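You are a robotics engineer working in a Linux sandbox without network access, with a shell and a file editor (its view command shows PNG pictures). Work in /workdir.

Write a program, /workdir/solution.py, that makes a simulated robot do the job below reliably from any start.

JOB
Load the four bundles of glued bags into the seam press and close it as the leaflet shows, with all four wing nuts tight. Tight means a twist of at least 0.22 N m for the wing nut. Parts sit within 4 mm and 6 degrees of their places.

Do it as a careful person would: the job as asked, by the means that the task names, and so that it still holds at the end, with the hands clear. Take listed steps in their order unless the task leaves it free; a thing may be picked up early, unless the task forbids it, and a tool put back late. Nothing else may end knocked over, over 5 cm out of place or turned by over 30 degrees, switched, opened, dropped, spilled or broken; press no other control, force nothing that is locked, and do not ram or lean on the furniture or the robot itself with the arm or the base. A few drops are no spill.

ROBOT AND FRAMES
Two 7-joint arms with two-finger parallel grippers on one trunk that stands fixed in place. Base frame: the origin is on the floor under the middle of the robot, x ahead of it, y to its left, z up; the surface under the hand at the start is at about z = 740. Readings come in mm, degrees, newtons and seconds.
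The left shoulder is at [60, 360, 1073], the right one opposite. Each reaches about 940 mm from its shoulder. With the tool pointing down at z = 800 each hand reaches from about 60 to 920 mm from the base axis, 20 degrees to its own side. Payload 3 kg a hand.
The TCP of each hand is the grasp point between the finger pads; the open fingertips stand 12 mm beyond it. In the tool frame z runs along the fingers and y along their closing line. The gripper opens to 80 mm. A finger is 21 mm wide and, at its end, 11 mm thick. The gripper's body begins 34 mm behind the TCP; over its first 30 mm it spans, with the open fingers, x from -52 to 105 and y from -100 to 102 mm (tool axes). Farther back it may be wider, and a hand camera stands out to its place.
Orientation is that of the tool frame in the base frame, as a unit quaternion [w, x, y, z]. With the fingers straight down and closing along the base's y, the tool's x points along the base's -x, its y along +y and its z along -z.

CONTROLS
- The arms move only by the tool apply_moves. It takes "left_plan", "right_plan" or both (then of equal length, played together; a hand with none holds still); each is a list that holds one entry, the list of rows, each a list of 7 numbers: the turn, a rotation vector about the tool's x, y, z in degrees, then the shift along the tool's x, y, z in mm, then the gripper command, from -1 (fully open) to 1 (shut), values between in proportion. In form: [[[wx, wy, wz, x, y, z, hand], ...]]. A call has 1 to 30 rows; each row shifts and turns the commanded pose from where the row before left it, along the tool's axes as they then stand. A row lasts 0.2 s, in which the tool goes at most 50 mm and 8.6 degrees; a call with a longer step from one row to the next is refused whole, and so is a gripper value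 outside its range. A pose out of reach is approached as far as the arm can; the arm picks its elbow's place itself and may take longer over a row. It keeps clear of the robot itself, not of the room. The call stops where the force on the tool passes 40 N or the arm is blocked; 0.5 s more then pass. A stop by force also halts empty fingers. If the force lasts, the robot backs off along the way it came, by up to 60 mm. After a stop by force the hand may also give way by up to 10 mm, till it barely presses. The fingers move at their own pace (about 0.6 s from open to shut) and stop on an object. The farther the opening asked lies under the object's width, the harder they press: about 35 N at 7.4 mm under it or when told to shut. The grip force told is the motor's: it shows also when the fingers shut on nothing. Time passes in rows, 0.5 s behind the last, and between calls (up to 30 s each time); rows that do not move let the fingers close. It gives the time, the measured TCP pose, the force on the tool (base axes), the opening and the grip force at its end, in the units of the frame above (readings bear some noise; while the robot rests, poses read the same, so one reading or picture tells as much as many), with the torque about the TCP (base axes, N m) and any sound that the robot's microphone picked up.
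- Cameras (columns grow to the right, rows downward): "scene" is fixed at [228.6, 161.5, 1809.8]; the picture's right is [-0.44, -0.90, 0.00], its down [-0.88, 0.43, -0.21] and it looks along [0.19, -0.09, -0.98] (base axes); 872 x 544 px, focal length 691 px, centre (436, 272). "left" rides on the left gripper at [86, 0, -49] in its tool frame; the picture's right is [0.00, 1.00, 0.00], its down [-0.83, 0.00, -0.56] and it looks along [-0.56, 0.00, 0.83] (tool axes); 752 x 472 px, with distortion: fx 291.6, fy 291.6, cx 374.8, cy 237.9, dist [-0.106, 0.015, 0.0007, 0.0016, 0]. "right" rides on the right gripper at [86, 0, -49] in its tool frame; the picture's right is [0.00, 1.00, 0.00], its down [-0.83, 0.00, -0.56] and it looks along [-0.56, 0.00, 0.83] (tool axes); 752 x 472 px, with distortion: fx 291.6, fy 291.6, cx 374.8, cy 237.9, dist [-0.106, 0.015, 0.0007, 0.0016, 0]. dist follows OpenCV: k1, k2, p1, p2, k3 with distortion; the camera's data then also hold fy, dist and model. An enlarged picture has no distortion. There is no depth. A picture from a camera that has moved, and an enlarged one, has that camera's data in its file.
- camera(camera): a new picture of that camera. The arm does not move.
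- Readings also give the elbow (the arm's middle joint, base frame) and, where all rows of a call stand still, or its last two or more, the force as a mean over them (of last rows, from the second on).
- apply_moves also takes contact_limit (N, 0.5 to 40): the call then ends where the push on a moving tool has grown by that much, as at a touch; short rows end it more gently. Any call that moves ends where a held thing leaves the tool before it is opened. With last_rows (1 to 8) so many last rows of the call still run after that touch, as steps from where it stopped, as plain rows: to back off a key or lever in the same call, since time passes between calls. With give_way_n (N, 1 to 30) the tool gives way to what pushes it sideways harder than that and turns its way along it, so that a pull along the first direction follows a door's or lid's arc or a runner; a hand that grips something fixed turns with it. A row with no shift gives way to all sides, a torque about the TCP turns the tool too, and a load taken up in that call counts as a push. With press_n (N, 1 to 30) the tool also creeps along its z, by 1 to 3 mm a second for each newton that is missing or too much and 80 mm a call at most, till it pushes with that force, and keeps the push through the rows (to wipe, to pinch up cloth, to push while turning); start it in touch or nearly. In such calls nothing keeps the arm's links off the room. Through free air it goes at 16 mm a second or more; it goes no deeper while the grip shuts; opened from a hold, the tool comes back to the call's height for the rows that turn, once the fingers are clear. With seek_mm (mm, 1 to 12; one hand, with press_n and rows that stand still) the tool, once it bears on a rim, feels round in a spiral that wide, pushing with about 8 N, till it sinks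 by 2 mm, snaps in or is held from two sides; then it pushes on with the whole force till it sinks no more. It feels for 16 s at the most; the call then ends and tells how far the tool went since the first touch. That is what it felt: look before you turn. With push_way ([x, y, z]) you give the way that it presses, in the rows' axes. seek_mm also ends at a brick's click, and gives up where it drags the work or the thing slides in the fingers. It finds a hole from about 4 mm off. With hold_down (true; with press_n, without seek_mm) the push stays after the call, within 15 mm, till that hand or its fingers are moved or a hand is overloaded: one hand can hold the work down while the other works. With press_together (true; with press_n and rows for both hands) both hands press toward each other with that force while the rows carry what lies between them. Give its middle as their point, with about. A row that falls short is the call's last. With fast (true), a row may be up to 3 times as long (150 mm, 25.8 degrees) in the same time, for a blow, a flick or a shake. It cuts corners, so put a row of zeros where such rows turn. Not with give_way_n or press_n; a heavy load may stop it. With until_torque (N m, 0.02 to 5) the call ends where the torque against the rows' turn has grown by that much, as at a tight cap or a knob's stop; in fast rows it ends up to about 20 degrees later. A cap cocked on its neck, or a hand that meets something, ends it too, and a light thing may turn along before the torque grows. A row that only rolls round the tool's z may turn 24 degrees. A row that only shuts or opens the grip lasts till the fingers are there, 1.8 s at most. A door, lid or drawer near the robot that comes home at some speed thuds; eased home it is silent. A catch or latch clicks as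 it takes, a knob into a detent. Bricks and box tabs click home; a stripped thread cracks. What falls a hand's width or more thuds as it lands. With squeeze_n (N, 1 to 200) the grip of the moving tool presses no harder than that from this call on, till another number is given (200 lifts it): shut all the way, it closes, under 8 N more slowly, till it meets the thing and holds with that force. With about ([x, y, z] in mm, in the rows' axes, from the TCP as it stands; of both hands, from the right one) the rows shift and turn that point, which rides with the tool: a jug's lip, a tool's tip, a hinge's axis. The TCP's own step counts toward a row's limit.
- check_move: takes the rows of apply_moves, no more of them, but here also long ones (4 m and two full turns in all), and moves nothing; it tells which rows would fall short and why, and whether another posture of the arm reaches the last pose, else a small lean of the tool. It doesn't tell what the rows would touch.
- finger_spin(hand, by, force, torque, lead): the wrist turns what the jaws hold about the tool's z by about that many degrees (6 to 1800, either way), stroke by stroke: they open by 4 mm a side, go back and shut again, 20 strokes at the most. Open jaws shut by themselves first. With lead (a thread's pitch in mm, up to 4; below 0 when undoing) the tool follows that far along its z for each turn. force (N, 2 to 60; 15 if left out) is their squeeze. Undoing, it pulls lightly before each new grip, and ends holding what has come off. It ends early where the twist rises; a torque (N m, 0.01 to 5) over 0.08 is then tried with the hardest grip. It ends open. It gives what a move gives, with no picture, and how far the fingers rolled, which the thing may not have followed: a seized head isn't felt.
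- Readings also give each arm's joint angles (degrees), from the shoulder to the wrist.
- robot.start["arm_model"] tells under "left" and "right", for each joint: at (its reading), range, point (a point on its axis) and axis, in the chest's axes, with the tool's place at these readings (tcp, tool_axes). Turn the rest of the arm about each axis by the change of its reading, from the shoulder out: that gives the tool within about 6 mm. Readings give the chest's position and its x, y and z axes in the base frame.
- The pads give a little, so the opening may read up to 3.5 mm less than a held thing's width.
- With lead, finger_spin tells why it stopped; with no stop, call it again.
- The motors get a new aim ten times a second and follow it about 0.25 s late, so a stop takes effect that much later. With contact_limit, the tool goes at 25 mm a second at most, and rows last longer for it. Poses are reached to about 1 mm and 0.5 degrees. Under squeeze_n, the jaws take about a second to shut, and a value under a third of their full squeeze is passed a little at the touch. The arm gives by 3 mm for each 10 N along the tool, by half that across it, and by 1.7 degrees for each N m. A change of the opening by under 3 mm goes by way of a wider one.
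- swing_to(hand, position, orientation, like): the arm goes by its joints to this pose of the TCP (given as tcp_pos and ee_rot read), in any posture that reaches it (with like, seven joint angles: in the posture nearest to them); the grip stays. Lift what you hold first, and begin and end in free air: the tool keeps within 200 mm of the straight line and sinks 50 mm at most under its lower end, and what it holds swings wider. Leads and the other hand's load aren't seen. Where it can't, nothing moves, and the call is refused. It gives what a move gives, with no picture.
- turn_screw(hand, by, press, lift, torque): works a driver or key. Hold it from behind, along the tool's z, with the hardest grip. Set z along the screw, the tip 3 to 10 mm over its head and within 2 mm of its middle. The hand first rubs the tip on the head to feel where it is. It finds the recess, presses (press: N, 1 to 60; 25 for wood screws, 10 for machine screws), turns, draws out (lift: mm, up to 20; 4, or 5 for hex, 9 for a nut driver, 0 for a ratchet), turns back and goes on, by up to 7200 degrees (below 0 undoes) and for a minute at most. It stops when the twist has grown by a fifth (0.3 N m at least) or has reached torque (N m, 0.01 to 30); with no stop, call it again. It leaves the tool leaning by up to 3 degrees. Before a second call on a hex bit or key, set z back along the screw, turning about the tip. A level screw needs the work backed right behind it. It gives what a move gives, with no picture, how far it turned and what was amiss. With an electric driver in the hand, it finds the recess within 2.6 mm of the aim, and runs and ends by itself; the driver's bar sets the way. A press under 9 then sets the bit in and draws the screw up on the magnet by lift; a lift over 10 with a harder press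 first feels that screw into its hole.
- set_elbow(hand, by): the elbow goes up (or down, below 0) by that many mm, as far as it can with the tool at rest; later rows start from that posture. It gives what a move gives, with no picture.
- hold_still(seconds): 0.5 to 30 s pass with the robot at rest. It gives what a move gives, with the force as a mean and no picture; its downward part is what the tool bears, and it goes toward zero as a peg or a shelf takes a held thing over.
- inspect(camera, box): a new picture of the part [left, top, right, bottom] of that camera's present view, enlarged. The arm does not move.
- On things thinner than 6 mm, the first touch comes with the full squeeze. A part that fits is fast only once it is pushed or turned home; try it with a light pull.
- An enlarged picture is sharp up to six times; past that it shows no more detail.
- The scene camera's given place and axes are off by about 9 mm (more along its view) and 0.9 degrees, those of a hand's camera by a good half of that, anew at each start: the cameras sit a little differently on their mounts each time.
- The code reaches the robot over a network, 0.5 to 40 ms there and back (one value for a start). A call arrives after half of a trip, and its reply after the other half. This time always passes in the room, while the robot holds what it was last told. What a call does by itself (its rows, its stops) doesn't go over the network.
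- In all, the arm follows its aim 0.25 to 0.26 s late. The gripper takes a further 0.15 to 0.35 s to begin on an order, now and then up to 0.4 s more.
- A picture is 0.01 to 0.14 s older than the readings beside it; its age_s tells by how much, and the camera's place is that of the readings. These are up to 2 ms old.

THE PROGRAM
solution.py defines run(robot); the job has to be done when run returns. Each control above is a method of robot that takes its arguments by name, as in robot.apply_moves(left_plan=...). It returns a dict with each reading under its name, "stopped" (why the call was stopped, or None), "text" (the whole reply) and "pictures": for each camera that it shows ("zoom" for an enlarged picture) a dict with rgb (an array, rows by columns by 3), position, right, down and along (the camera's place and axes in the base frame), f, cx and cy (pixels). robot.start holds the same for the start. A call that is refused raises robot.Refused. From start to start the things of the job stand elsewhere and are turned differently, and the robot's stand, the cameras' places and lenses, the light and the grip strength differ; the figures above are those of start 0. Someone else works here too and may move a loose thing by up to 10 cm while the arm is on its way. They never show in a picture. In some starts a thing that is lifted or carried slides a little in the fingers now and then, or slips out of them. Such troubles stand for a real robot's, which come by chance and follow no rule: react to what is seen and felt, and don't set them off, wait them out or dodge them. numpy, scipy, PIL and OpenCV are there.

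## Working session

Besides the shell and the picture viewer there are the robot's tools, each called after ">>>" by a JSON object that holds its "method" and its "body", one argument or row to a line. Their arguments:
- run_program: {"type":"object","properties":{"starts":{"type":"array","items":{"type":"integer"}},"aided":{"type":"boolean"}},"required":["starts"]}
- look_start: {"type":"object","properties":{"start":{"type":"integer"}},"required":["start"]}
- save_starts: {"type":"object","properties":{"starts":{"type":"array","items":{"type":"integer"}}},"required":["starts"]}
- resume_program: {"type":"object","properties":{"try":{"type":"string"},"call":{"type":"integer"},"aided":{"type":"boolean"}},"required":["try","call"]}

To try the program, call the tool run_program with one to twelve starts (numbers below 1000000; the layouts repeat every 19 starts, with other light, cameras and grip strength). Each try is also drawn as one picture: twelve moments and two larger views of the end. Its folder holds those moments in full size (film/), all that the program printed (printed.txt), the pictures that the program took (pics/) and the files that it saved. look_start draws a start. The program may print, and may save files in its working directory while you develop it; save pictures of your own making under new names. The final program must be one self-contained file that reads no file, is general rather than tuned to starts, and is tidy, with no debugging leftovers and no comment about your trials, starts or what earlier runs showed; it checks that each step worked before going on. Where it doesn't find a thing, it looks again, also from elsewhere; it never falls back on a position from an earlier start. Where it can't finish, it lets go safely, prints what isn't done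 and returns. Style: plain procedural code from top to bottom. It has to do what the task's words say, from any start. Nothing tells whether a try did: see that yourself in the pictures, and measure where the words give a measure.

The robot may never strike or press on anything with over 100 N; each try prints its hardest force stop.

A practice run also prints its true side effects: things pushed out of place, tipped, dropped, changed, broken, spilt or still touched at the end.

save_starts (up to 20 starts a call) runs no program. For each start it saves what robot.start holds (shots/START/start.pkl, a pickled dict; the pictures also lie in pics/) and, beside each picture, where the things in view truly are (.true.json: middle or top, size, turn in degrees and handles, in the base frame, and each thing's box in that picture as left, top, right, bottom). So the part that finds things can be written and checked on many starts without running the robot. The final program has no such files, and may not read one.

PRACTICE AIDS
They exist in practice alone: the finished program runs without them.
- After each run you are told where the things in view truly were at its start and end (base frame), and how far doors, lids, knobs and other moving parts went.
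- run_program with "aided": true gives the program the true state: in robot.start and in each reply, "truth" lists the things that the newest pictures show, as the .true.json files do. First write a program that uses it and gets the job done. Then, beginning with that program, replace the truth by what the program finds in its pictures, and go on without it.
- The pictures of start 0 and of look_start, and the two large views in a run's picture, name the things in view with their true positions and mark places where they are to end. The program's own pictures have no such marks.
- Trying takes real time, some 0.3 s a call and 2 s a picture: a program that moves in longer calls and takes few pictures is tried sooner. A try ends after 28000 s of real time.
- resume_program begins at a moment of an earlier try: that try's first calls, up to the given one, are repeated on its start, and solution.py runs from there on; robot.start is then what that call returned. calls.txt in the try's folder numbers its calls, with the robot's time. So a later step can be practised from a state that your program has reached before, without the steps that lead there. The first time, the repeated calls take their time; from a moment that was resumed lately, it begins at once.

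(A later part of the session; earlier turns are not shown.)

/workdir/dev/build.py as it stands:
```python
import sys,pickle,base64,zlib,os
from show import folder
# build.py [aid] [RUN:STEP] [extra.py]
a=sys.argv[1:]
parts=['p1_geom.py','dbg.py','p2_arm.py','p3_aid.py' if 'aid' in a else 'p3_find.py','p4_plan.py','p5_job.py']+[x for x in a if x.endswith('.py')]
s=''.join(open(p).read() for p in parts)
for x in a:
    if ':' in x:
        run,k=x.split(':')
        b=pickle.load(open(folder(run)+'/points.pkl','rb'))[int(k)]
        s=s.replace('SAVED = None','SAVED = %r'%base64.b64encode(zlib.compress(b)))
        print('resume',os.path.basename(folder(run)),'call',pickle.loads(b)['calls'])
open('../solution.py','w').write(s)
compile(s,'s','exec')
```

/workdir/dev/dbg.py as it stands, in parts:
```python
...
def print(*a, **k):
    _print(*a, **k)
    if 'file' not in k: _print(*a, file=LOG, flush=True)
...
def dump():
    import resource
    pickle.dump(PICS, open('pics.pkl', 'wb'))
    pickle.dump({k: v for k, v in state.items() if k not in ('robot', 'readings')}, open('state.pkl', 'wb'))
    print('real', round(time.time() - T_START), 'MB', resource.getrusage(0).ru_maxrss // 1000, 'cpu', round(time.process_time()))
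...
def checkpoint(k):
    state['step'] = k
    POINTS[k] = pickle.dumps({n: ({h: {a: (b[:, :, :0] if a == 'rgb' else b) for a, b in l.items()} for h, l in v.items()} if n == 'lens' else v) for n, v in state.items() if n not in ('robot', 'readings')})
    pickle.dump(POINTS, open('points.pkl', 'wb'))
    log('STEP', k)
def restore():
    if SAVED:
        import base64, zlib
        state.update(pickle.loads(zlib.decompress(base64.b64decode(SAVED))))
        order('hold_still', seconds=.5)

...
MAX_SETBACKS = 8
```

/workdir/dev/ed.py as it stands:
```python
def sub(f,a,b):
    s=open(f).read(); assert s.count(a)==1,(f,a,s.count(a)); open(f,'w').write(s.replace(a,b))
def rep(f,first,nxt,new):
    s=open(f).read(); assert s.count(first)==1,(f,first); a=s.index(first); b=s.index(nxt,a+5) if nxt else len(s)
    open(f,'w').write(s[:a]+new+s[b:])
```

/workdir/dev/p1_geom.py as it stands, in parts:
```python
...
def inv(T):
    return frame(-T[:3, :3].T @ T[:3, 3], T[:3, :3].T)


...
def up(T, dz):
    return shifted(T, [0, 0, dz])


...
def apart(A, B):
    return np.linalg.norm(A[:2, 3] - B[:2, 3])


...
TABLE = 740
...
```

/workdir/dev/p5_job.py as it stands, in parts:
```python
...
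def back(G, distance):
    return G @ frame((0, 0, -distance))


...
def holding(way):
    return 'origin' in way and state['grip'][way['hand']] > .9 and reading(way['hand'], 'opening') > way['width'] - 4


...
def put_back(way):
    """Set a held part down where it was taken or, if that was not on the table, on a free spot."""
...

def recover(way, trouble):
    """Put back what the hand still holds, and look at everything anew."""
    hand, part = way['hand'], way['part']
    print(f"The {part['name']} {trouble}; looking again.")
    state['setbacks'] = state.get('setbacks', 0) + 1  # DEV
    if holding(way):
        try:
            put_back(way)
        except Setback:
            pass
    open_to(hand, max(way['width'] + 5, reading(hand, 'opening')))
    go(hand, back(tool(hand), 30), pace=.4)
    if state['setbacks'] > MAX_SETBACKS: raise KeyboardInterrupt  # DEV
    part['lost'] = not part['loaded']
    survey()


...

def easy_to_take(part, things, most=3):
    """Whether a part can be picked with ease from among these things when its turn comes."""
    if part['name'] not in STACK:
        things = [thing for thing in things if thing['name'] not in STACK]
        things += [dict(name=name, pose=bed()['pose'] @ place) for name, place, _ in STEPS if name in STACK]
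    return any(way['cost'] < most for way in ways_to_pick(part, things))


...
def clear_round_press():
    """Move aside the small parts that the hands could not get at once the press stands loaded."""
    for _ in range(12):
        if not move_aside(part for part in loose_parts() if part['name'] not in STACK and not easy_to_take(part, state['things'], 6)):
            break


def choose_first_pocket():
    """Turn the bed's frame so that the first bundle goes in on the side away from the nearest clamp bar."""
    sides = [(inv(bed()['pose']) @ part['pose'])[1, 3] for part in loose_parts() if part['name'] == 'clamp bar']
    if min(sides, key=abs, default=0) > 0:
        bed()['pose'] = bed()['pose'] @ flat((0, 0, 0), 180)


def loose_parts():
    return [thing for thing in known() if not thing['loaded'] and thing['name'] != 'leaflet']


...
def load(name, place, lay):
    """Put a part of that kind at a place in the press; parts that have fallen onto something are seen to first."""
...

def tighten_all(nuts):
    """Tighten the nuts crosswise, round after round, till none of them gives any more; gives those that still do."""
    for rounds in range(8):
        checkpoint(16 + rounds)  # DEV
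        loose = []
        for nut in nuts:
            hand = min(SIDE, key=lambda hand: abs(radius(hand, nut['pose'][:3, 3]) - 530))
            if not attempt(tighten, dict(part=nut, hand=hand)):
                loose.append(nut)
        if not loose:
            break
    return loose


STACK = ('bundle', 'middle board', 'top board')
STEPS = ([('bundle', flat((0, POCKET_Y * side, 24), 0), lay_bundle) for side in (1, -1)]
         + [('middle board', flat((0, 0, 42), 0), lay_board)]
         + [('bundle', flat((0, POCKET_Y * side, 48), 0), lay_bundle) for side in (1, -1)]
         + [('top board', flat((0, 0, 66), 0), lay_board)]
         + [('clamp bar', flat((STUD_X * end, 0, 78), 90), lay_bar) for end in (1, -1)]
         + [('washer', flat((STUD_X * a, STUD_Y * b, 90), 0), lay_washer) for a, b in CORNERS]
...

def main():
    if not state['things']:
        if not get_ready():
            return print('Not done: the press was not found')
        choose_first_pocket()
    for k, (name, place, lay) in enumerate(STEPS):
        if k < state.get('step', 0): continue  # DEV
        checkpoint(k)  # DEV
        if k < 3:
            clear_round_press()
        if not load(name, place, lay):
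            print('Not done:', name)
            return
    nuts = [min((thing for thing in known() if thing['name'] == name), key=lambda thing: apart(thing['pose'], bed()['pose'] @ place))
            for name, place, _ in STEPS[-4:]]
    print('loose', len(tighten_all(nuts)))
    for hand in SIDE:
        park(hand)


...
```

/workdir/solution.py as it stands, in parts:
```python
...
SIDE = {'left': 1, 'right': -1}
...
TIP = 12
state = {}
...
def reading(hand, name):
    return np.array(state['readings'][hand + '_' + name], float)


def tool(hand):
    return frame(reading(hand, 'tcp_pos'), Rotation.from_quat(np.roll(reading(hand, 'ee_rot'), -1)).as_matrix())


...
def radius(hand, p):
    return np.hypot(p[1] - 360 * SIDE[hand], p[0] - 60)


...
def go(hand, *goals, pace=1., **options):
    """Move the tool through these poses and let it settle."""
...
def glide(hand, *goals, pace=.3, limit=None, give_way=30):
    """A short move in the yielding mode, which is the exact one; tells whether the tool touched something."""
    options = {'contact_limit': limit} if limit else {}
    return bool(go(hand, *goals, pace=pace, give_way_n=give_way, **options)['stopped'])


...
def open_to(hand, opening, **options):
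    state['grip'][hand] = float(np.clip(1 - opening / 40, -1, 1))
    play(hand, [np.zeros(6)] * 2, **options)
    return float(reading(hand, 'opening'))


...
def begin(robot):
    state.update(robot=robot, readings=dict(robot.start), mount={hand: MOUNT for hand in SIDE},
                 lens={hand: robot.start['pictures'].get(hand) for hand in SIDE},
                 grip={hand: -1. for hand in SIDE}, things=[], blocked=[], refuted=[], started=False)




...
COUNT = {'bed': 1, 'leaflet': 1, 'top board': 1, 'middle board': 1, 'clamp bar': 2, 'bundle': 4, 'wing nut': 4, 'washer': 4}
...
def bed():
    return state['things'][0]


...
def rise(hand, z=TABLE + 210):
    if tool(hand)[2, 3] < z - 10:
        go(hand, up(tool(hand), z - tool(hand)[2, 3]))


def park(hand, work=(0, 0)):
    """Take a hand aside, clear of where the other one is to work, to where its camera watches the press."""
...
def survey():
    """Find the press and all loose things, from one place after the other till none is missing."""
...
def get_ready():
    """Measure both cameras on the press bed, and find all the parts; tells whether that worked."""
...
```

```bash
cd /workdir/dev; cp p5_job.py old/p5_job_040.py; cat ed.py; python - <<'E'
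from ed import *
f='p5_job.py'
rep(f,'def recover(way, trouble):','def easy_to_take(','''def release(way):
    """Let go of what the hand still holds: on the table if it can be taken there, else on what lies under it."""
    hand = way['hand']
    try:
        if holding(way):
            put_back(way)
    except (Setback, state['robot'].Refused):
        if holding(way):
            glide(hand, up(tool(hand), TABLE + TIP - tool(hand)[2, 3]), pace=.07, limit=4)
    open_to(hand, max(way['width'] + 5, reading(hand, 'opening')))
    go(hand, back(tool(hand), 30), pace=.4)


def attempt(action, way, *arguments):
    """Do something with a part; if that goes wrong, empty the hand and look at everything anew."""
    part = way['part']
    try:
        return action(way, *arguments)
    except Setback as trouble:
        print(f"The {part['name']} {trouble}; looking again.")
    except state['robot'].Refused as refusal:
        print(f"A move for the {part['name']} was refused ({refusal}); looking again.")
    state['setbacks'] = state.get('setbacks', 0) + 1  # DEV
    release(way)
    if state['setbacks'] > MAX_SETBACKS: raise KeyboardInterrupt  # DEV
    part['lost'] = not part['loaded']
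    survey()
    return False


''')
s=open(f).read()
i=s.index('def main():')
s=s[:i]+'''def do_job():
    """Go through the leaflet's steps, as far as they can be done."""
    if not get_ready():
        return
    choose_first_pocket()
    for k, (name, place, lay) in enumerate(STEPS):
        if k < state.get('step', 0): continue  # DEV
        checkpoint(k)  # DEV
        if k < 3:
            clear_round_press()
        if not load(name, place, lay):
            return
    tighten_all([min(loaded('wing nut'), key=lambda nut: apart(nut['pose'], bed()['pose'] @ place)) for _, place, _ in STEPS[-4:]])


def report():
    """Print what is not done."""
    left = {name: COUNT[name] - len(loaded(name)) for name, _, _ in STEPS}
    undone = [f'{count} x {name} to put in' for name, count in left.items() if count]
    loose = sum(not nut.get('tight') for nut in loaded('wing nut')) + left['wing nut']
    undone += [f'{loose} x wing nut to tighten'] if loose else []
    print('Not done: ' + ', '.join(undone) + '.' if undone else 'The press is loaded and closed, and all four wing nuts are tight.')


def run(robot):
    begin(robot)
    restore()  # DEV
    try:
        do_job()
        for hand in SIDE:
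            park(hand)
    except robot.Refused as refusal:
        print('The robot refused a call:', refusal)
    except KeyboardInterrupt:  # DEV
        print('ABORT')  # DEV
    finally:  # DEV
        dump()  # DEV
    report()
'''
open(f,'w').write(s)
rep(f,'def tighten_all(nuts):',"STACK = (",'''def tighten_all(nuts):
    """Tighten the nuts crosswise, round after round, till none of them gives any more."""
    for rounds in range(8):
        checkpoint(16 + rounds)  # DEV
        for nut in nuts:
            hand = min(SIDE, key=lambda hand: abs(radius(hand, nut['pose'][:3, 3]) - 530))
            nut['tight'] = attempt(tighten, dict(part=nut, hand=hand))
        if all(nut['tight'] for nut in nuts):
            break


''')
sub(f,'''def loose_parts():''','''def loaded(name):
    return [thing for thing in state['things'] if thing['loaded'] and thing['name'] == name]


def loose_parts():''')
sub('p3_find.py','''    for hand in SIDE:
        rise(hand, TABLE + 330)
    if not any''','''    if state['things']: return True  # DEV
    for hand in SIDE:
        rise(hand, TABLE + 330)
    if not any''')
sub(f,'''    choose_first_pocket()
    for k''','''    if 'step' not in state:  # DEV
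        pass  # DEV
    choose_first_pocket()
    for k''')
E
python - <<'E'
import re
f='/workdir/dev/p5_job.py'
s=open(f).read()
s=s.replace("""    if 'step' not in state:  # DEV
        pass  # DEV
""","")
s=s.replace('''    sides = [(inv(bed()['pose']) @ part['pose'])[1, 3] for part''','''    if 'step' in state: return  # DEV
    sides = [(inv(bed()['pose']) @ part['pose'])[1, 3] for part''')
open(f,'w').write(s)
f='/workdir/dev/build.py'
s=open(f).read()
s=s.replace("s=''.join(open(p).read() for p in parts)","""if 'final' in a: parts.remove('dbg.py')
s=''.join(open(p).read()+('\\n\\n' if p=='p1_geom.py' else '') for p in parts)
if 'final' in a:
    s=''.join(l for l in s.splitlines(True) if not l.rstrip().endswith('# DEV'))
    import re; s=re.sub(r'\\n{4,}','\\n\\n\\n',s)""")
open(f,'w').write(s)
E
cd /workdir/dev; python build.py final; wc ../solution.py; python -m pyflakes ../solution.py; python build.py; grep -h "mount" ../runs/03[4-9]*/log.txt ../runs/03[4-9]*/printed.txt 2>/dev/null | cut -c1-160 | head -20
```

```text
def sub(f,a,b):
    s=open(f).read(); assert s.count(a)==1,(f,a,s.count(a)); open(f,'w').write(s.replace(a,b))
def rep(f,first,nxt,new):
    s=open(f).read(); assert s.count(first)==1,(f,first); a=s.index(first); b=s.index(nxt,a+5) if nxt else len(s)
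    open(f,'w').write(s[:a]+new+s[b:])
 1644  9997 72480 ../solution.py
[23 30s] mount left [ -2.37   0.86   6.82  -0.03  -0.08   0.22 356.39 -50.03 739.75  89.62] 0.75
[40 54s] mount right [  1.32  -0.68  -8.13  -0.44  -0.21   0.25 356.25 -49.17 738.72  89.45] 0.63
[22 27s] mount left [  1.04   3.32  -0.63   0.45   0.31  -0.13 383.75  12.46 740.19  83.01] 0.53
[39 52s] mount right [  7.27  -6.43  -2.5    0.06  -0.05   0.19 383.02  11.99 740.05  82.79] 0.63
[23 31s] mount left [ -5.14  -6.35  -9.94  -0.44  -0.33  -0.05 396.12 135.83 739.19  90.81] 0.87
[40 56s] mount right [ -2.63  -2.23  -5.81  -0.01  -0.01   0.07 396.62 134.9  739.94  90.62] 0.52
[22 29s] mount left [ -0.76  -0.14   1.49   0.43  -0.17  -0.03 421.77 129.53 739.87  89.99] 0.53
[39 53s] mount right [ -1.67   3.15   8.11   0.09  -0.58   0.11 421.   127.45 740.52  89.72] 0.83
[22 30s] mount left [  4.07  -0.97  -0.85   0.08  -0.67  -0.34 400.25  73.33 739.38  91.  ]
[39 57s] mount right [  0.22  -0.58   1.61   0.18  -0.24   0.14 399.45  73.51 741.79  90.74]
[789 1576s]     * apply_moves ['stopped in row 29 (right hand): the torque grew by the amount asked; the commanded pose is now the measured one']
[811 1641s]     * apply_moves ['stopped in row 30 (right hand): the torque grew by the amount asked; the commanded pose is now the measured one']
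[836 1719s]     * apply_moves ['stopped in row 30 (left hand): the torque grew by the amount asked; the commanded pose is now the measured one']
[862 1817s]     * apply_moves ['stopped in row 26 (left hand): the torque grew by the amount asked; the commanded pose is now the measured one']
[879 1852s]     * apply_moves ['stopped in row 19 (right hand): the torque grew by the amount asked; the commanded pose is now the measured one']
[895 1892s]     * apply_moves ['stopped in row 14 (right hand): the torque grew by the amount asked; the commanded pose is now the measured one']
[912 1930s]     * apply_moves ['stopped in row 19 (left hand): the torque grew by the amount asked; the commanded pose is now the measured one']
[927 1960s]     * apply_moves ['stopped in row 19 (left hand): the torque grew by the amount asked; the commanded pose is now the measured one']
[944 1997s]     * apply_moves ['stopped in row 19 (right hand): the torque grew by the amount asked; the commanded pose is now the measured one']
[959 2029s]     * apply_moves ['stopped in row 19 (right hand): the torque grew by the amount asked; the commanded pose is now the measured one']
python3.13: No module named pyflakes
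```

>>> {"method": "run_program", "body": {
  "starts": [46,47,48,49,50,51,52,53,54,55]
}}

```text
start 46: the program ran to its end; ended at 853 s after 634 calls; force stops 0; side effects: none; picture: runs/041_start46/film.png
truly, at the start (base frame, mm): press bed middle [397.0, -9.0, 794.0], turned -88.0 degrees; glued sleeve bundle middle [316.0, -251.0, 749.0], turned -97.0 degrees; glued sleeve bundle middle [414.0, -244.0, 749.0], turned -93.0 degrees; thin middle board middle [357.0, 277.0, 748.0], turned -84.0 degrees; glued sleeve bundle middle [529.0, -288.0, 749.0], turned -85.0 degrees; glued sleeve bundle middle [681.0, -360.0, 749.0], turned -100.0 degrees; green top board middle [546.0, 288.0, 756.0], turned -91.0 degrees; clamp bar middle [513.0, -10.0, 746.0], turned 0.0 degrees; clamp bar middle [278.0, -67.0, 746.0], turned -1.0 degrees; thick washer middle [641.0, 120.0, 744.0], turned -133.0 degrees; thick washer middle [276.0, 98.0, 744.0], turned -30.0 degrees; thick washer middle [669.0, 16.0, 744.0], turned 123.0 degrees; thick washer middle [567.0, -127.0, 744.0], turned 73.0 degrees; wing nut middle [664.0, 275.0, 751.0], turned 17.0 degrees; wing nut middle [618.0, -39.0, 751.0], turned -102.0 degrees; wing nut middle [582.0, 82.0, 751.0], turned 33.0 degrees
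truly, at the end (base frame, mm): press bed middle [421.0, -20.0, 794.0], turned -75.0 degrees; thin middle board middle [421.0, -21.0, 790.0], turned -75.0 degrees; green top board middle [421.0, -20.0, 822.0], turned -75.0 degrees; clamp bar middle [523.0, -8.0, 746.0], turned 9.0 degrees; clamp bar middle [447.0, -116.0, 824.0], turned -75.0 degrees; thick washer middle [641.0, 120.0, 744.0], turned -133.0 degrees; thick washer middle [544.0, 117.0, 744.0], turned 60.0 degrees; thick washer middle [669.0, 16.0, 744.0], turned 123.0 degrees; thick washer middle [567.0, -127.0, 744.0], turned 73.0 degrees; wing nut middle [664.0, 275.0, 751.0], turned 17.0 degrees; wing nut middle [618.0, -39.0, 751.0], turned -102.0 degrees; wing nut middle [582.0, 82.0, 751.0], turned 33.0 degrees; wing nut middle [612.0, -213.0, 751.0], turned 82.0 degrees
solution.py:1306: RuntimeWarning: invalid value encountered in arccos
  log('SHIFT to', way['goal'][:3, 3], lean_of(way['goal']), 'part lean', np.degrees(np.arccos((way['goal'] @ way['held'])[2, 2])))  # DEV
The bundle does not lie at its place; looking again.
The bundle slipped out of the fingers; looking again.
The bundle does not lie at its place; looking again.
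The middle board was not put in: the press is not where it was seen; looking again.
real 850 MB 240 cpu 115
Not done: 1 x clamp bar to put in, 4 x washer to put in, 4 x wing nut to put in, 4 x wing nut to tighten.

start 47: the program ran to its end; ended at 752 s after 510 calls; force stops 0; side effects: none; picture: runs/041_start47/film.png
truly, at the start (base frame, mm): press bed middle [383.0, 12.0, 794.0], turned 83.0 degrees; glued sleeve bundle middle [307.0, -375.0, 749.0], turned -69.0 degrees; glued sleeve bundle middle [410.0, -285.0, 749.0], turned -90.0 degrees; thin middle board middle [360.0, 327.0, 748.0], turned -97.0 degrees; glued sleeve bundle middle [521.0, -317.0, 749.0], turned -92.0 degrees; glued sleeve bundle middle [635.0, -343.0, 749.0], turned 105.0 degrees; green top board middle [638.0, 348.0, 756.0], turned 175.0 degrees; clamp bar middle [515.0, -57.0, 746.0], turned 0.0 degrees; clamp bar middle [581.0, -6.0, 746.0], turned 10.0 degrees; thick washer middle [610.0, -215.0, 744.0], turned -39.0 degrees; thick washer middle [501.0, 206.0, 744.0], turned 166.0 degrees; thick washer middle [309.0, -243.0, 744.0], turned 145.0 degrees; thick washer middle [487.0, -198.0, 744.0], turned 130.0 degrees; wing nut middle [600.0, 136.0, 751.0], turned 145.0 degrees; wing nut middle [654.0, 7.0, 751.0], turned -17.0 degrees; wing nut middle [575.0, -169.0, 751.0], turned -165.0 degrees
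truly, at the end (base frame, mm): press bed middle [383.0, 12.0, 794.0], turned 83.0 degrees; glued sleeve bundle middle [307.0, -375.0, 749.0], turned -69.0 degrees; glued sleeve bundle middle [403.0, -285.0, 749.0], turned -89.0 degrees; thin middle board middle [360.0, 327.0, 748.0], turned -97.0 degrees; glued sleeve bundle middle [347.0, 16.0, 773.0], turned -97.0 degrees; glued sleeve bundle middle [635.0, -343.0, 749.0], turned 105.0 degrees; green top board middle [638.0, 348.0, 756.0], turned 175.0 degrees; clamp bar middle [541.0, -298.0, 746.0], turned 0.0 degrees; clamp bar middle [581.0, -6.0, 746.0], turned 10.0 degrees; thick washer middle [610.0, -215.0, 744.0], turned -39.0 degrees; thick washer middle [501.0, 206.0, 744.0], turned 166.0 degrees; thick washer middle [309.0, -243.0, 744.0], turned 145.0 degrees; thick washer middle [487.0, -198.0, 744.0], turned 130.0 degrees; wing nut middle [600.0, 136.0, 751.0], turned 145.0 degrees; wing nut middle [654.0, 7.0, 751.0], turned -17.0 degrees; wing nut middle [575.0, -169.0, 751.0], turned -165.0 degrees
The bundle does not go down to its place; looking again.
The bundle was not put in: the press is not where it was seen; looking again.
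The bundle was not put in: the press is not where it was seen; looking again.
The bundle was not put in: the press is not where it was seen; looking again.
The bundle was not put in: the press is not where it was seen; looking again.
The bundle was not put in: the press is not where it was seen; looking again.
The bundle was not put in: the press is not where it was seen; looking again.
The bundle was not put in: the press is not where it was seen; looking again.
The bundle was not put in: the press is not where it was seen; looking again.
ABORT
real 718 MB 239 cpu 59
Not done: 3 x bundle to put in, 1 x middle board to put in, 1 x top board to put in, 2 x clamp bar to put in, 4 x washer to put in, 4 x wing nut to put in, 4 x wing nut to tighten.

start 48: the program ran to its end; ended at 2601 s after 1259 calls; force stops 0; side effects: none; picture: runs/041_start48/film.png
truly, at the start (base frame, mm): press bed middle [393.0, -4.0, 794.0], turned -92.0 degrees; glued sleeve bundle middle [323.0, -263.0, 749.0], turned -93.0 degrees; glued sleeve bundle middle [422.0, -325.0, 749.0], turned -87.0 degrees; thin middle board middle [381.0, 311.0, 748.0], turned -90.0 degrees; glued sleeve bundle middle [500.0, -282.0, 749.0], turned -89.0 degrees; glued sleeve bundle middle [724.0, -347.0, 749.0], turned 64.0 degrees; green top board middle [561.0, 316.0, 756.0], turned 95.0 degrees; clamp bar middle [523.0, 0.0, 746.0], turned -1.0 degrees; clamp bar middle [569.0, -36.0, 746.0], turned -2.0 degrees; thick washer middle [271.0, 118.0, 744.0], turned -177.0 degrees; thick washer middle [629.0, 48.0, 744.0], turned -142.0 degrees; thick washer middle [399.0, -191.0, 744.0], turned 17.0 degrees; thick washer middle [524.0, -116.0, 744.0], turned 88.0 degrees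; wing nut middle [606.0, 107.0, 751.0], turned -137.0 degrees; wing nut middle [633.0, 0.0, 751.0], turned 159.0 degrees; wing nut middle [598.0, -198.0, 751.0], turned 125.0 degrees
truly, at the end (base frame, mm): press bed middle [392.0, -2.0, 794.0], turned -92.0 degrees; thin middle board middle [391.0, -1.0, 790.0], turned -92.0 degrees; green top board middle [393.0, -2.0, 821.0], turned 88.0 degrees; clamp bar middle [389.0, -101.0, 823.0], turned -92.0 degrees; clamp bar middle [394.0, 98.0, 823.0], turned 88.0 degrees; thick washer middle [332.0, -100.0, 834.0], turned -167.0 degrees; thick washer middle [444.0, -103.0, 834.0], turned -159.0 degrees; thick washer middle [450.0, 95.0, 834.0], turned 21.0 degrees; thick washer middle [339.0, 100.0, 834.0], turned 97.0 degrees; wing nut middle [339.0, 100.0, 850.0], turned -66.0 degrees; wing nut middle [451.0, 96.0, 850.0], turned 161.0 degrees; wing nut middle [444.0, -104.0, 849.0], turned 140.0 degrees; wing nut middle [332.0, -100.0, 849.0], turned -29.0 degrees
real 2618 MB 240 cpu 78
The press is loaded and closed, and all four wing nuts are tight.

start 49: the program ran to its end; ended at 1624 s after 859 calls; force stops 0; side effects: none; picture: runs/041_start49/film.png
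truly, at the start (base frame, mm): press bed middle [421.0, 129.0, 794.0], turned -90.0 degrees; glued sleeve bundle middle [355.0, -132.0, 749.0], turned -98.0 degrees; glued sleeve bundle middle [462.0, -266.0, 749.0], turned 88.0 degrees; thin middle board middle [412.0, 434.0, 748.0], turned -92.0 degrees; glued sleeve bundle middle [548.0, -128.0, 749.0], turned -87.0 degrees; glued sleeve bundle middle [636.0, -232.0, 749.0], turned 92.0 degrees; green top board middle [596.0, 434.0, 756.0], turned -89.0 degrees; clamp bar middle [551.0, 127.0, 746.0], turned -6.0 degrees; clamp bar middle [622.0, 103.0, 746.0], turned -15.0 degrees; thick washer middle [599.0, 271.0, 744.0], turned 42.0 degrees; thick washer middle [538.0, 276.0, 744.0], turned 129.0 degrees; thick washer middle [712.0, -27.0, 744.0], turned -101.0 degrees; thick washer middle [473.0, -98.0, 744.0], turned -170.0 degrees; wing nut middle [707.0, 244.0, 751.0], turned -160.0 degrees; wing nut middle [653.0, 250.0, 751.0], turned 86.0 degrees; wing nut middle [698.0, 86.0, 751.0], turned 46.0 degrees
truly, at the end (base frame, mm): press bed middle [418.0, 126.0, 794.0], turned -90.0 degrees; thin middle board middle [419.0, 126.0, 790.0], turned -90.0 degrees; green top board middle [419.0, 125.0, 822.0], turned -91.0 degrees; clamp bar middle [418.0, 225.0, 824.0], turned 89.0 degrees; clamp bar middle [418.0, 27.0, 824.0], turned -90.0 degrees; thick washer middle [362.0, 26.0, 834.0], turned 42.0 degrees; thick washer middle [474.0, 224.0, 834.0], turned 145.0 degrees; thick washer middle [363.0, 226.0, 834.0], turned -73.0 degrees; thick washer middle [473.0, 26.0, 834.0], turned -167.0 degrees; wing nut middle [361.0, 26.0, 850.0], turned -117.0 degrees; wing nut middle [363.0, 226.0, 850.0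], turned 166.0 degrees; wing nut middle [475.0, 225.0, 850.0], turned 91.0 degrees; wing nut middle [473.0, 25.0, 850.0], turned -100.0 degrees
The washer is not where it was seen; looking again.
real 1654 MB 240 cpu 68
The press is loaded and closed, and all four wing nuts are tight.

start 50: the program ran to its end; ended at 1999 s after 1036 calls; force stops 0; side effects: none; picture: runs/041_start50/film.png
truly, at the start (base frame, mm): press bed middle [446.0, 43.0, 794.0], turned -90.0 degrees; glued sleeve bundle middle [352.0, -196.0, 749.0], turned -89.0 degrees; glued sleeve bundle middle [466.0, -219.0, 749.0], turned -91.0 degrees; thin middle board middle [412.0, 316.0, 748.0], turned -86.0 degrees; glued sleeve bundle middle [544.0, -198.0, 749.0], turned -91.0 degrees; glued sleeve bundle middle [676.0, -165.0, 749.0], turned -177.0 degrees; green top board middle [620.0, 402.0, 756.0], turned -80.0 degrees; clamp bar middle [567.0, 94.0, 746.0], turned 8.0 degrees; clamp bar middle [622.0, 134.0, 746.0], turned 3.0 degrees; thick washer middle [335.0, 95.0, 744.0], turned -98.0 degrees; thick washer middle [698.0, 65.0, 744.0], turned 54.0 degrees; thick washer middle [652.0, -273.0, 744.0], turned -7.0 degrees; thick washer middle [643.0, -29.0, 744.0], turned -93.0 degrees; wing nut middle [657.0, -79.0, 751.0], turned 11.0 degrees; wing nut middle [686.0, 213.0, 751.0], turned -58.0 degrees; wing nut middle [732.0, -292.0, 751.0], turned -78.0 degrees
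truly, at the end (base frame, mm): press bed middle [446.0, 43.0, 794.0], turned -89.0 degrees; thin middle board middle [448.0, 43.0, 790.0], turned -89.0 degrees; green top board middle [447.0, 44.0, 821.0], turned -90.0 degrees; clamp bar middle [446.0, 144.0, 823.0], turned 90.0 degrees; clamp bar middle [449.0, -56.0, 823.0], turned -90.0 degrees; thick washer middle [501.0, 144.0, 833.0], turned -127.0 degrees; thick washer middle [392.0, -57.0, 834.0], turned 36.0 degrees; thick washer middle [504.0, -55.0, 833.0], turned -10.0 degrees; thick washer middle [390.0, 142.0, 834.0], turned -91.0 degrees; wing nut middle [504.0, -56.0, 849.0], turned -71.0 degrees; wing nut middle [501.0, 144.0, 849.0], turned -18.0 degrees; wing nut middle [392.0, -58.0, 849.0], turned -59.0 degrees; wing nut middle [389.0, 142.0, 850.0], turned 125.0 degrees
solution.py:1306: RuntimeWarning: invalid value encountered in arccos
  log('SHIFT to', way['goal'][:3, 3], lean_of(way['goal']), 'part lean', np.degrees(np.arccos((way['goal'] @ way['held'])[2, 2])))  # DEV
The washer is not where it was seen; looking again.
The washer was not gripped; looking again.
The washer could not be reached: the hand touched something; looking again.
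real 2105 MB 240 cpu 92
The press is loaded and closed, and all four wing nuts are tight.

start 51: the program ran to its end; ended at 75 s after 62 calls; force stops 0; side effects: none; picture: runs/041_start51/film.png
truly, at the start (base frame, mm): press bed middle [356.0, -50.0, 794.0], turned -90.0 degrees; glued sleeve bundle middle [321.0, -297.0, 749.0], turned -91.0 degrees; glued sleeve bundle middle [429.0, -283.0, 749.0], turned -94.0 degrees; thin middle board middle [357.0, 309.0, 748.0], turned -88.0 degrees; glued sleeve bundle middle [507.0, -266.0, 749.0], turned 90.0 degrees; glued sleeve bundle middle [706.0, -327.0, 749.0], turned 148.0 degrees; green top board middle [546.0, 354.0, 756.0], turned -85.0 degrees; clamp bar middle [477.0, 15.0, 746.0], turned -6.0 degrees; clamp bar middle [548.0, 44.0, 746.0], turned 12.0 degrees; thick washer middle [326.0, 127.0, 744.0], turned 74.0 degrees; thick washer middle [495.0, 177.0, 744.0], turned -67.0 degrees; thick washer middle [536.0, -85.0, 744.0], turned -176.0 degrees; thick washer middle [562.0, -301.0, 744.0], turned 93.0 degrees; wing nut middle [648.0, 74.0, 751.0], turned -119.0 degrees; wing nut middle [414.0, 138.0, 751.0], turned 66.0 degrees; wing nut middle [552.0, -148.0, 751.0], turned -61.0 degrees
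truly, at the end (base frame, mm): press bed middle [356.0, -50.0, 794.0], turned -90.0 degrees; glued sleeve bundle middle [321.0, -297.0, 749.0], turned -91.0 degrees; glued sleeve bundle middle [429.0, -283.0, 749.0], turned -94.0 degrees; thin middle board middle [357.0, 309.0, 748.0], turned -88.0 degrees; glued sleeve bundle middle [507.0, -266.0, 749.0], turned 90.0 degrees; glued sleeve bundle middle [706.0, -327.0, 749.0], turned 148.0 degrees; green top board middle [546.0, 354.0, 756.0], turned -85.0 degrees; clamp bar middle [477.0, 15.0, 746.0], turned -6.0 degrees; clamp bar middle [548.0, 44.0, 746.0], turned 12.0 degrees; thick washer middle [326.0, 127.0, 744.0], turned 74.0 degrees; thick washer middle [495.0, 177.0, 744.0], turned -67.0 degrees; thick washer middle [536.0, -85.0, 744.0], turned -176.0 degrees; thick washer middle [562.0, -301.0, 744.0], turned 93.0 degrees; wing nut middle [648.0, 74.0, 751.0], turned -119.0 degrees; wing nut middle [414.0, 138.0, 751.0], turned 66.0 degrees; wing nut middle [552.0, -148.0, 751.0], turned -61.0 degrees
real 82 MB 175 cpu 7
Not done: 4 x bundle to put in, 1 x middle board to put in, 1 x top board to put in, 2 x clamp bar to put in, 4 x washer to put in, 4 x wing nut to put in, 4 x wing nut to tighten.

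start 52: the program ran to its end; ended at 2186 s after 1118 calls; force stops 0; side effects: none; picture: runs/041_start52/film.png
truly, at the start (base frame, mm): press bed middle [383.0, 40.0, 794.0], turned -90.0 degrees; glued sleeve bundle middle [313.0, -238.0, 749.0], turned -91.0 degrees; glued sleeve bundle middle [397.0, -254.0, 749.0], turned -87.0 degrees; thin middle board middle [370.0, 314.0, 748.0], turned -86.0 degrees; glued sleeve bundle middle [497.0, -358.0, 749.0], turned -109.0 degrees; glued sleeve bundle middle [642.0, -317.0, 749.0], turned -111.0 degrees; green top board middle [617.0, 415.0, 756.0], turned 95.0 degrees; clamp bar middle [514.0, 17.0, 746.0], turned 11.0 degrees; clamp bar middle [599.0, 28.0, 746.0], turned -23.0 degrees; thick washer middle [550.0, -136.0, 744.0], turned -40.0 degrees; thick washer middle [270.0, 107.0, 744.0], turned -149.0 degrees; thick washer middle [275.0, -128.0, 744.0], turned -119.0 degrees; thick washer middle [453.0, -129.0, 744.0], turned -81.0 degrees; wing nut middle [617.0, 178.0, 751.0], turned -52.0 degrees; wing nut middle [553.0, 193.0, 751.0], turned -25.0 degrees; wing nut middle [679.0, 35.0, 751.0], turned -125.0 degrees
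truly, at the end (base frame, mm): press bed middle [380.0, 41.0, 794.0], turned -90.0 degrees; thin middle board middle [381.0, 41.0, 790.0], turned -90.0 degrees; green top board middle [381.0, 42.0, 821.0], turned 90.0 degrees; clamp bar middle [380.0, -58.0, 823.0], turned 90.0 degrees; clamp bar middle [381.0, 140.0, 823.0], turned 89.0 degrees; thick washer middle [437.0, 140.0, 833.0], turned -55.0 degrees; thick washer middle [324.0, -58.0, 834.0], turned -133.0 degrees; thick washer middle [325.0, 141.0, 834.0], turned -119.0 degrees; thick washer middle [436.0, -59.0, 833.0], turned -79.0 degrees; wing nut middle [435.0, -60.0, 849.0], turned -52.0 degrees; wing nut middle [324.0, 141.0, 850.0], turned 118.0 degrees; wing nut middle [323.0, -59.0, 849.0], turned -179.0 degrees; wing nut middle [436.0, 140.0, 849.0], turned 45.0 degrees
The wing nut met something on its way; looking again.
The wing nut met something on its way; looking again.
The wing nut slipped out of the fingers; looking again.
real 2132 MB 240 cpu 100
The press is loaded and closed, and all four wing nuts are tight.

start 53: the program ran to its end; ended at 1802 s after 930 calls; force stops 0; side effects: none; picture: runs/041_start53/film.png
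truly, at the start (base frame, mm): press bed middle [371.0, 55.0, 794.0], turned -92.0 degrees; glued sleeve bundle middle [336.0, -234.0, 749.0], turned -88.0 degrees; glued sleeve bundle middle [410.0, -235.0, 749.0], turned -90.0 degrees; thin middle board middle [361.0, 378.0, 748.0], turned -92.0 degrees; glued sleeve bundle middle [484.0, -268.0, 749.0], turned -91.0 degrees; glued sleeve bundle middle [636.0, -310.0, 749.0], turned -144.0 degrees; green top board middle [540.0, 321.0, 756.0], turned -90.0 degrees; clamp bar middle [520.0, -50.0, 746.0], turned -175.0 degrees; clamp bar middle [584.0, 25.0, 746.0], turned 7.0 degrees; thick washer middle [632.0, 90.0, 744.0], turned -93.0 degrees; thick washer middle [536.0, 135.0, 744.0], turned 18.0 degrees; thick washer middle [328.0, -122.0, 744.0], turned -100.0 degrees; thick washer middle [416.0, -124.0, 744.0], turned -68.0 degrees; wing nut middle [667.0, 153.0, 751.0], turned -90.0 degrees; wing nut middle [648.0, -84.0, 751.0], turned 54.0 degrees; wing nut middle [656.0, -202.0, 751.0], turned 145.0 degrees
truly, at the end (base frame, mm): press bed middle [368.0, 53.0, 794.0], turned -93.0 degrees; thin middle board middle [369.0, 52.0, 790.0], turned -93.0 degrees; green top board middle [369.0, 54.0, 822.0], turned -93.0 degrees; clamp bar middle [364.0, -46.0, 824.0], turned 87.0 degrees; clamp bar middle [373.0, 154.0, 824.0], turned 87.0 degrees; thick washer middle [307.0, -43.0, 834.0], turned -100.0 degrees; thick washer middle [318.0, 156.0, 834.0], turned 3.0 degrees; thick washer middle [429.0, 150.0, 834.0], turned -127.0 degrees; thick washer middle [419.0, -48.0, 834.0], turned -88.0 degrees; wing nut middle [307.0, -44.0, 850.0], turned -36.0 degrees; wing nut middle [429.0, 150.0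, 850.0], turned 125.0 degrees; wing nut middle [419.0, -49.0, 850.0], turned -115.0 degrees; wing nut middle [317.0, 156.0, 850.0], turned 17.0 degrees
solution.py:1306: RuntimeWarning: invalid value encountered in arccos
  log('SHIFT to', way['goal'][:3, 3], lean_of(way['goal']), 'part lean', np.degrees(np.arccos((way['goal'] @ way['held'])[2, 2])))  # DEV
The washer slipped out of the fingers; looking again.
real 1741 MB 240 cpu 62
The press is loaded and closed, and all four wing nuts are tight.

start 54: the program ran to its end; ended at 590 s after 463 calls; force stops 0; side effects: none; picture: runs/041_start54/film.png
truly, at the start (base frame, mm): press bed middle [375.0, 17.0, 794.0], turned -92.0 degrees; glued sleeve bundle middle [332.0, -309.0, 749.0], turned 93.0 degrees; glued sleeve bundle middle [438.0, -315.0, 749.0], turned -91.0 degrees; thin middle board middle [369.0, 315.0, 748.0], turned -88.0 degrees; glued sleeve bundle middle [514.0, -361.0, 749.0], turned 92.0 degrees; glued sleeve bundle middle [661.0, -381.0, 749.0], turned -142.0 degrees; green top board middle [569.0, 312.0, 756.0], turned -84.0 degrees; clamp bar middle [493.0, 75.0, 746.0], turned 179.0 degrees; clamp bar middle [564.0, 39.0, 746.0], turned -3.0 degrees; thick washer middle [621.0, 109.0, 744.0], turned -11.0 degrees; thick washer middle [655.0, 64.0, 744.0], turned -173.0 degrees; thick washer middle [429.0, -152.0, 744.0], turned -100.0 degrees; thick washer middle [506.0, -88.0, 744.0], turned 47.0 degrees; wing nut middle [601.0, 161.0, 751.0], turned -4.0 degrees; wing nut middle [584.0, -115.0, 751.0], turned -48.0 degrees; wing nut middle [522.0, -220.0, 751.0], turned 28.0 degrees
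truly, at the end (base frame, mm): press bed middle [375.0, 17.0, 794.0], turned -92.0 degrees; thin middle board middle [376.0, 17.0, 790.0], turned -92.0 degrees; green top board middle [376.0, 15.0, 822.0], turned -92.0 degrees; clamp bar middle [493.0, 75.0, 746.0], turned 179.0 degrees; clamp bar middle [377.0, 118.0, 824.0], turned 89.0 degrees; thick washer middle [621.0, 109.0, 744.0], turned -11.0 degrees; thick washer middle [655.0, 64.0, 744.0], turned -173.0 degrees; thick washer middle [419.0, -181.0, 744.0], turned -100.0 degrees; thick washer middle [518.0, -80.0, 744.0], turned 48.0 degrees; wing nut middle [601.0, 161.0, 751.0], turned -4.0 degrees; wing nut middle [584.0, -115.0, 751.0], turned -48.0 degrees; wing nut middle [522.0, -220.0, 751.0], turned 28.0 degrees; wing nut middle [630.0, -67.0, 751.0], turned -175.0 degrees
real 620 MB 239 cpu 75
Not done: 1 x clamp bar to put in, 4 x washer to put in, 4 x wing nut to put in, 4 x wing nut to tighten.

start 55: the program ran to its end; ended at 798 s after 521 calls; force stops 0; side effects: none; picture: runs/041_start55/film.png
truly, at the start (base frame, mm): press bed middle [299.0, -2.0, 794.0], turned -90.0 degrees; glued sleeve bundle middle [258.0, -321.0, 749.0], turned -94.0 degrees; glued sleeve bundle middle [344.0, -336.0, 749.0], turned -86.0 degrees; thin middle board middle [316.0, 286.0, 748.0], turned -91.0 degrees; glued sleeve bundle middle [435.0, -248.0, 749.0], turned -94.0 degrees; glued sleeve bundle middle [531.0, -290.0, 749.0], turned -98.0 degrees; green top board middle [495.0, 283.0, 756.0], turned -90.0 degrees; clamp bar middle [464.0, -42.0, 746.0], turned 1.0 degrees; clamp bar middle [411.0, -25.0, 746.0], turned 1.0 degrees; thick washer middle [549.0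, 66.0, 744.0], turned 55.0 degrees; thick washer middle [434.0, 115.0, 744.0], turned -129.0 degrees; thick washer middle [570.0, -405.0, 744.0], turned 170.0 degrees; thick washer middle [627.0, -228.0, 744.0], turned 152.0 degrees; wing nut middle [538.0, 17.0, 751.0], turned 13.0 degrees; wing nut middle [569.0, 121.0, 751.0], turned 21.0 degrees; wing nut middle [539.0, -44.0, 751.0], turned -62.0 degrees
truly, at the end (base frame, mm): press bed middle [299.0, -2.0, 794.0], turned -90.0 degrees; glued sleeve bundle middle [258.0, -321.0, 749.0], turned -94.0 degrees; glued sleeve bundle middle [344.0, -336.0, 749.0], turned -86.0 degrees; thin middle board middle [299.0, -2.0, 790.0], turned -91.0 degrees; glued sleeve bundle middle [336.0, -2.0, 773.0], turned -91.0 degrees; green top board middle [495.0, 283.0, 756.0], turned -90.0 degrees; clamp bar middle [523.0, -100.0, 746.0], turned 47.0 degrees; clamp bar middle [440.0, -159.0, 746.0], turned 1.0 degrees; thick washer middle [549.0, 66.0, 744.0], turned 55.0 degrees; thick washer middle [439.0, 119.0, 744.0], turned -129.0 degrees; thick washer middle [570.0, -405.0, 744.0], turned 170.0 degrees; thick washer middle [627.0, -228.0, 744.0], turned 152.0 degrees; wing nut middle [538.0, 17.0, 751.0], turned 13.0 degrees; wing nut middle [569.0, 121.0, 751.0], turned 21.0 degrees; wing nut middle [539.0, -44.0, 751.0], turned -62.0 degrees; wing nut middle [340.0, -205.0, 751.0], turned -7.0 degrees
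solution.py:1306: RuntimeWarning: invalid value encountered in arccos
  log('SHIFT to', way['goal'][:3, 3], lean_of(way['goal']), 'part lean', np.degrees(np.arccos((way['goal'] @ way['held'])[2, 2])))  # DEV
The bundle was not put in: the press is not where it was seen; looking again.
The bundle was not put in: the press is not where it was seen; looking again.
The bundle was not gripped; looking again.
The bundle was not gripped; looking again.
The bundle was not gripped; looking again.
The bundle was not gripped; looking again.
The bundle was not gripped; looking again.
The bundle was not gripped; looking again.
The bundle was not gripped; looking again.
ABORT
real 725 MB 240 cpu 79
Not done: 2 x bundle to put in, 1 x top board to put in, 2 x clamp bar to put in, 4 x washer to put in, 4 x wing nut to put in, 4 x wing nut to tighten.
```

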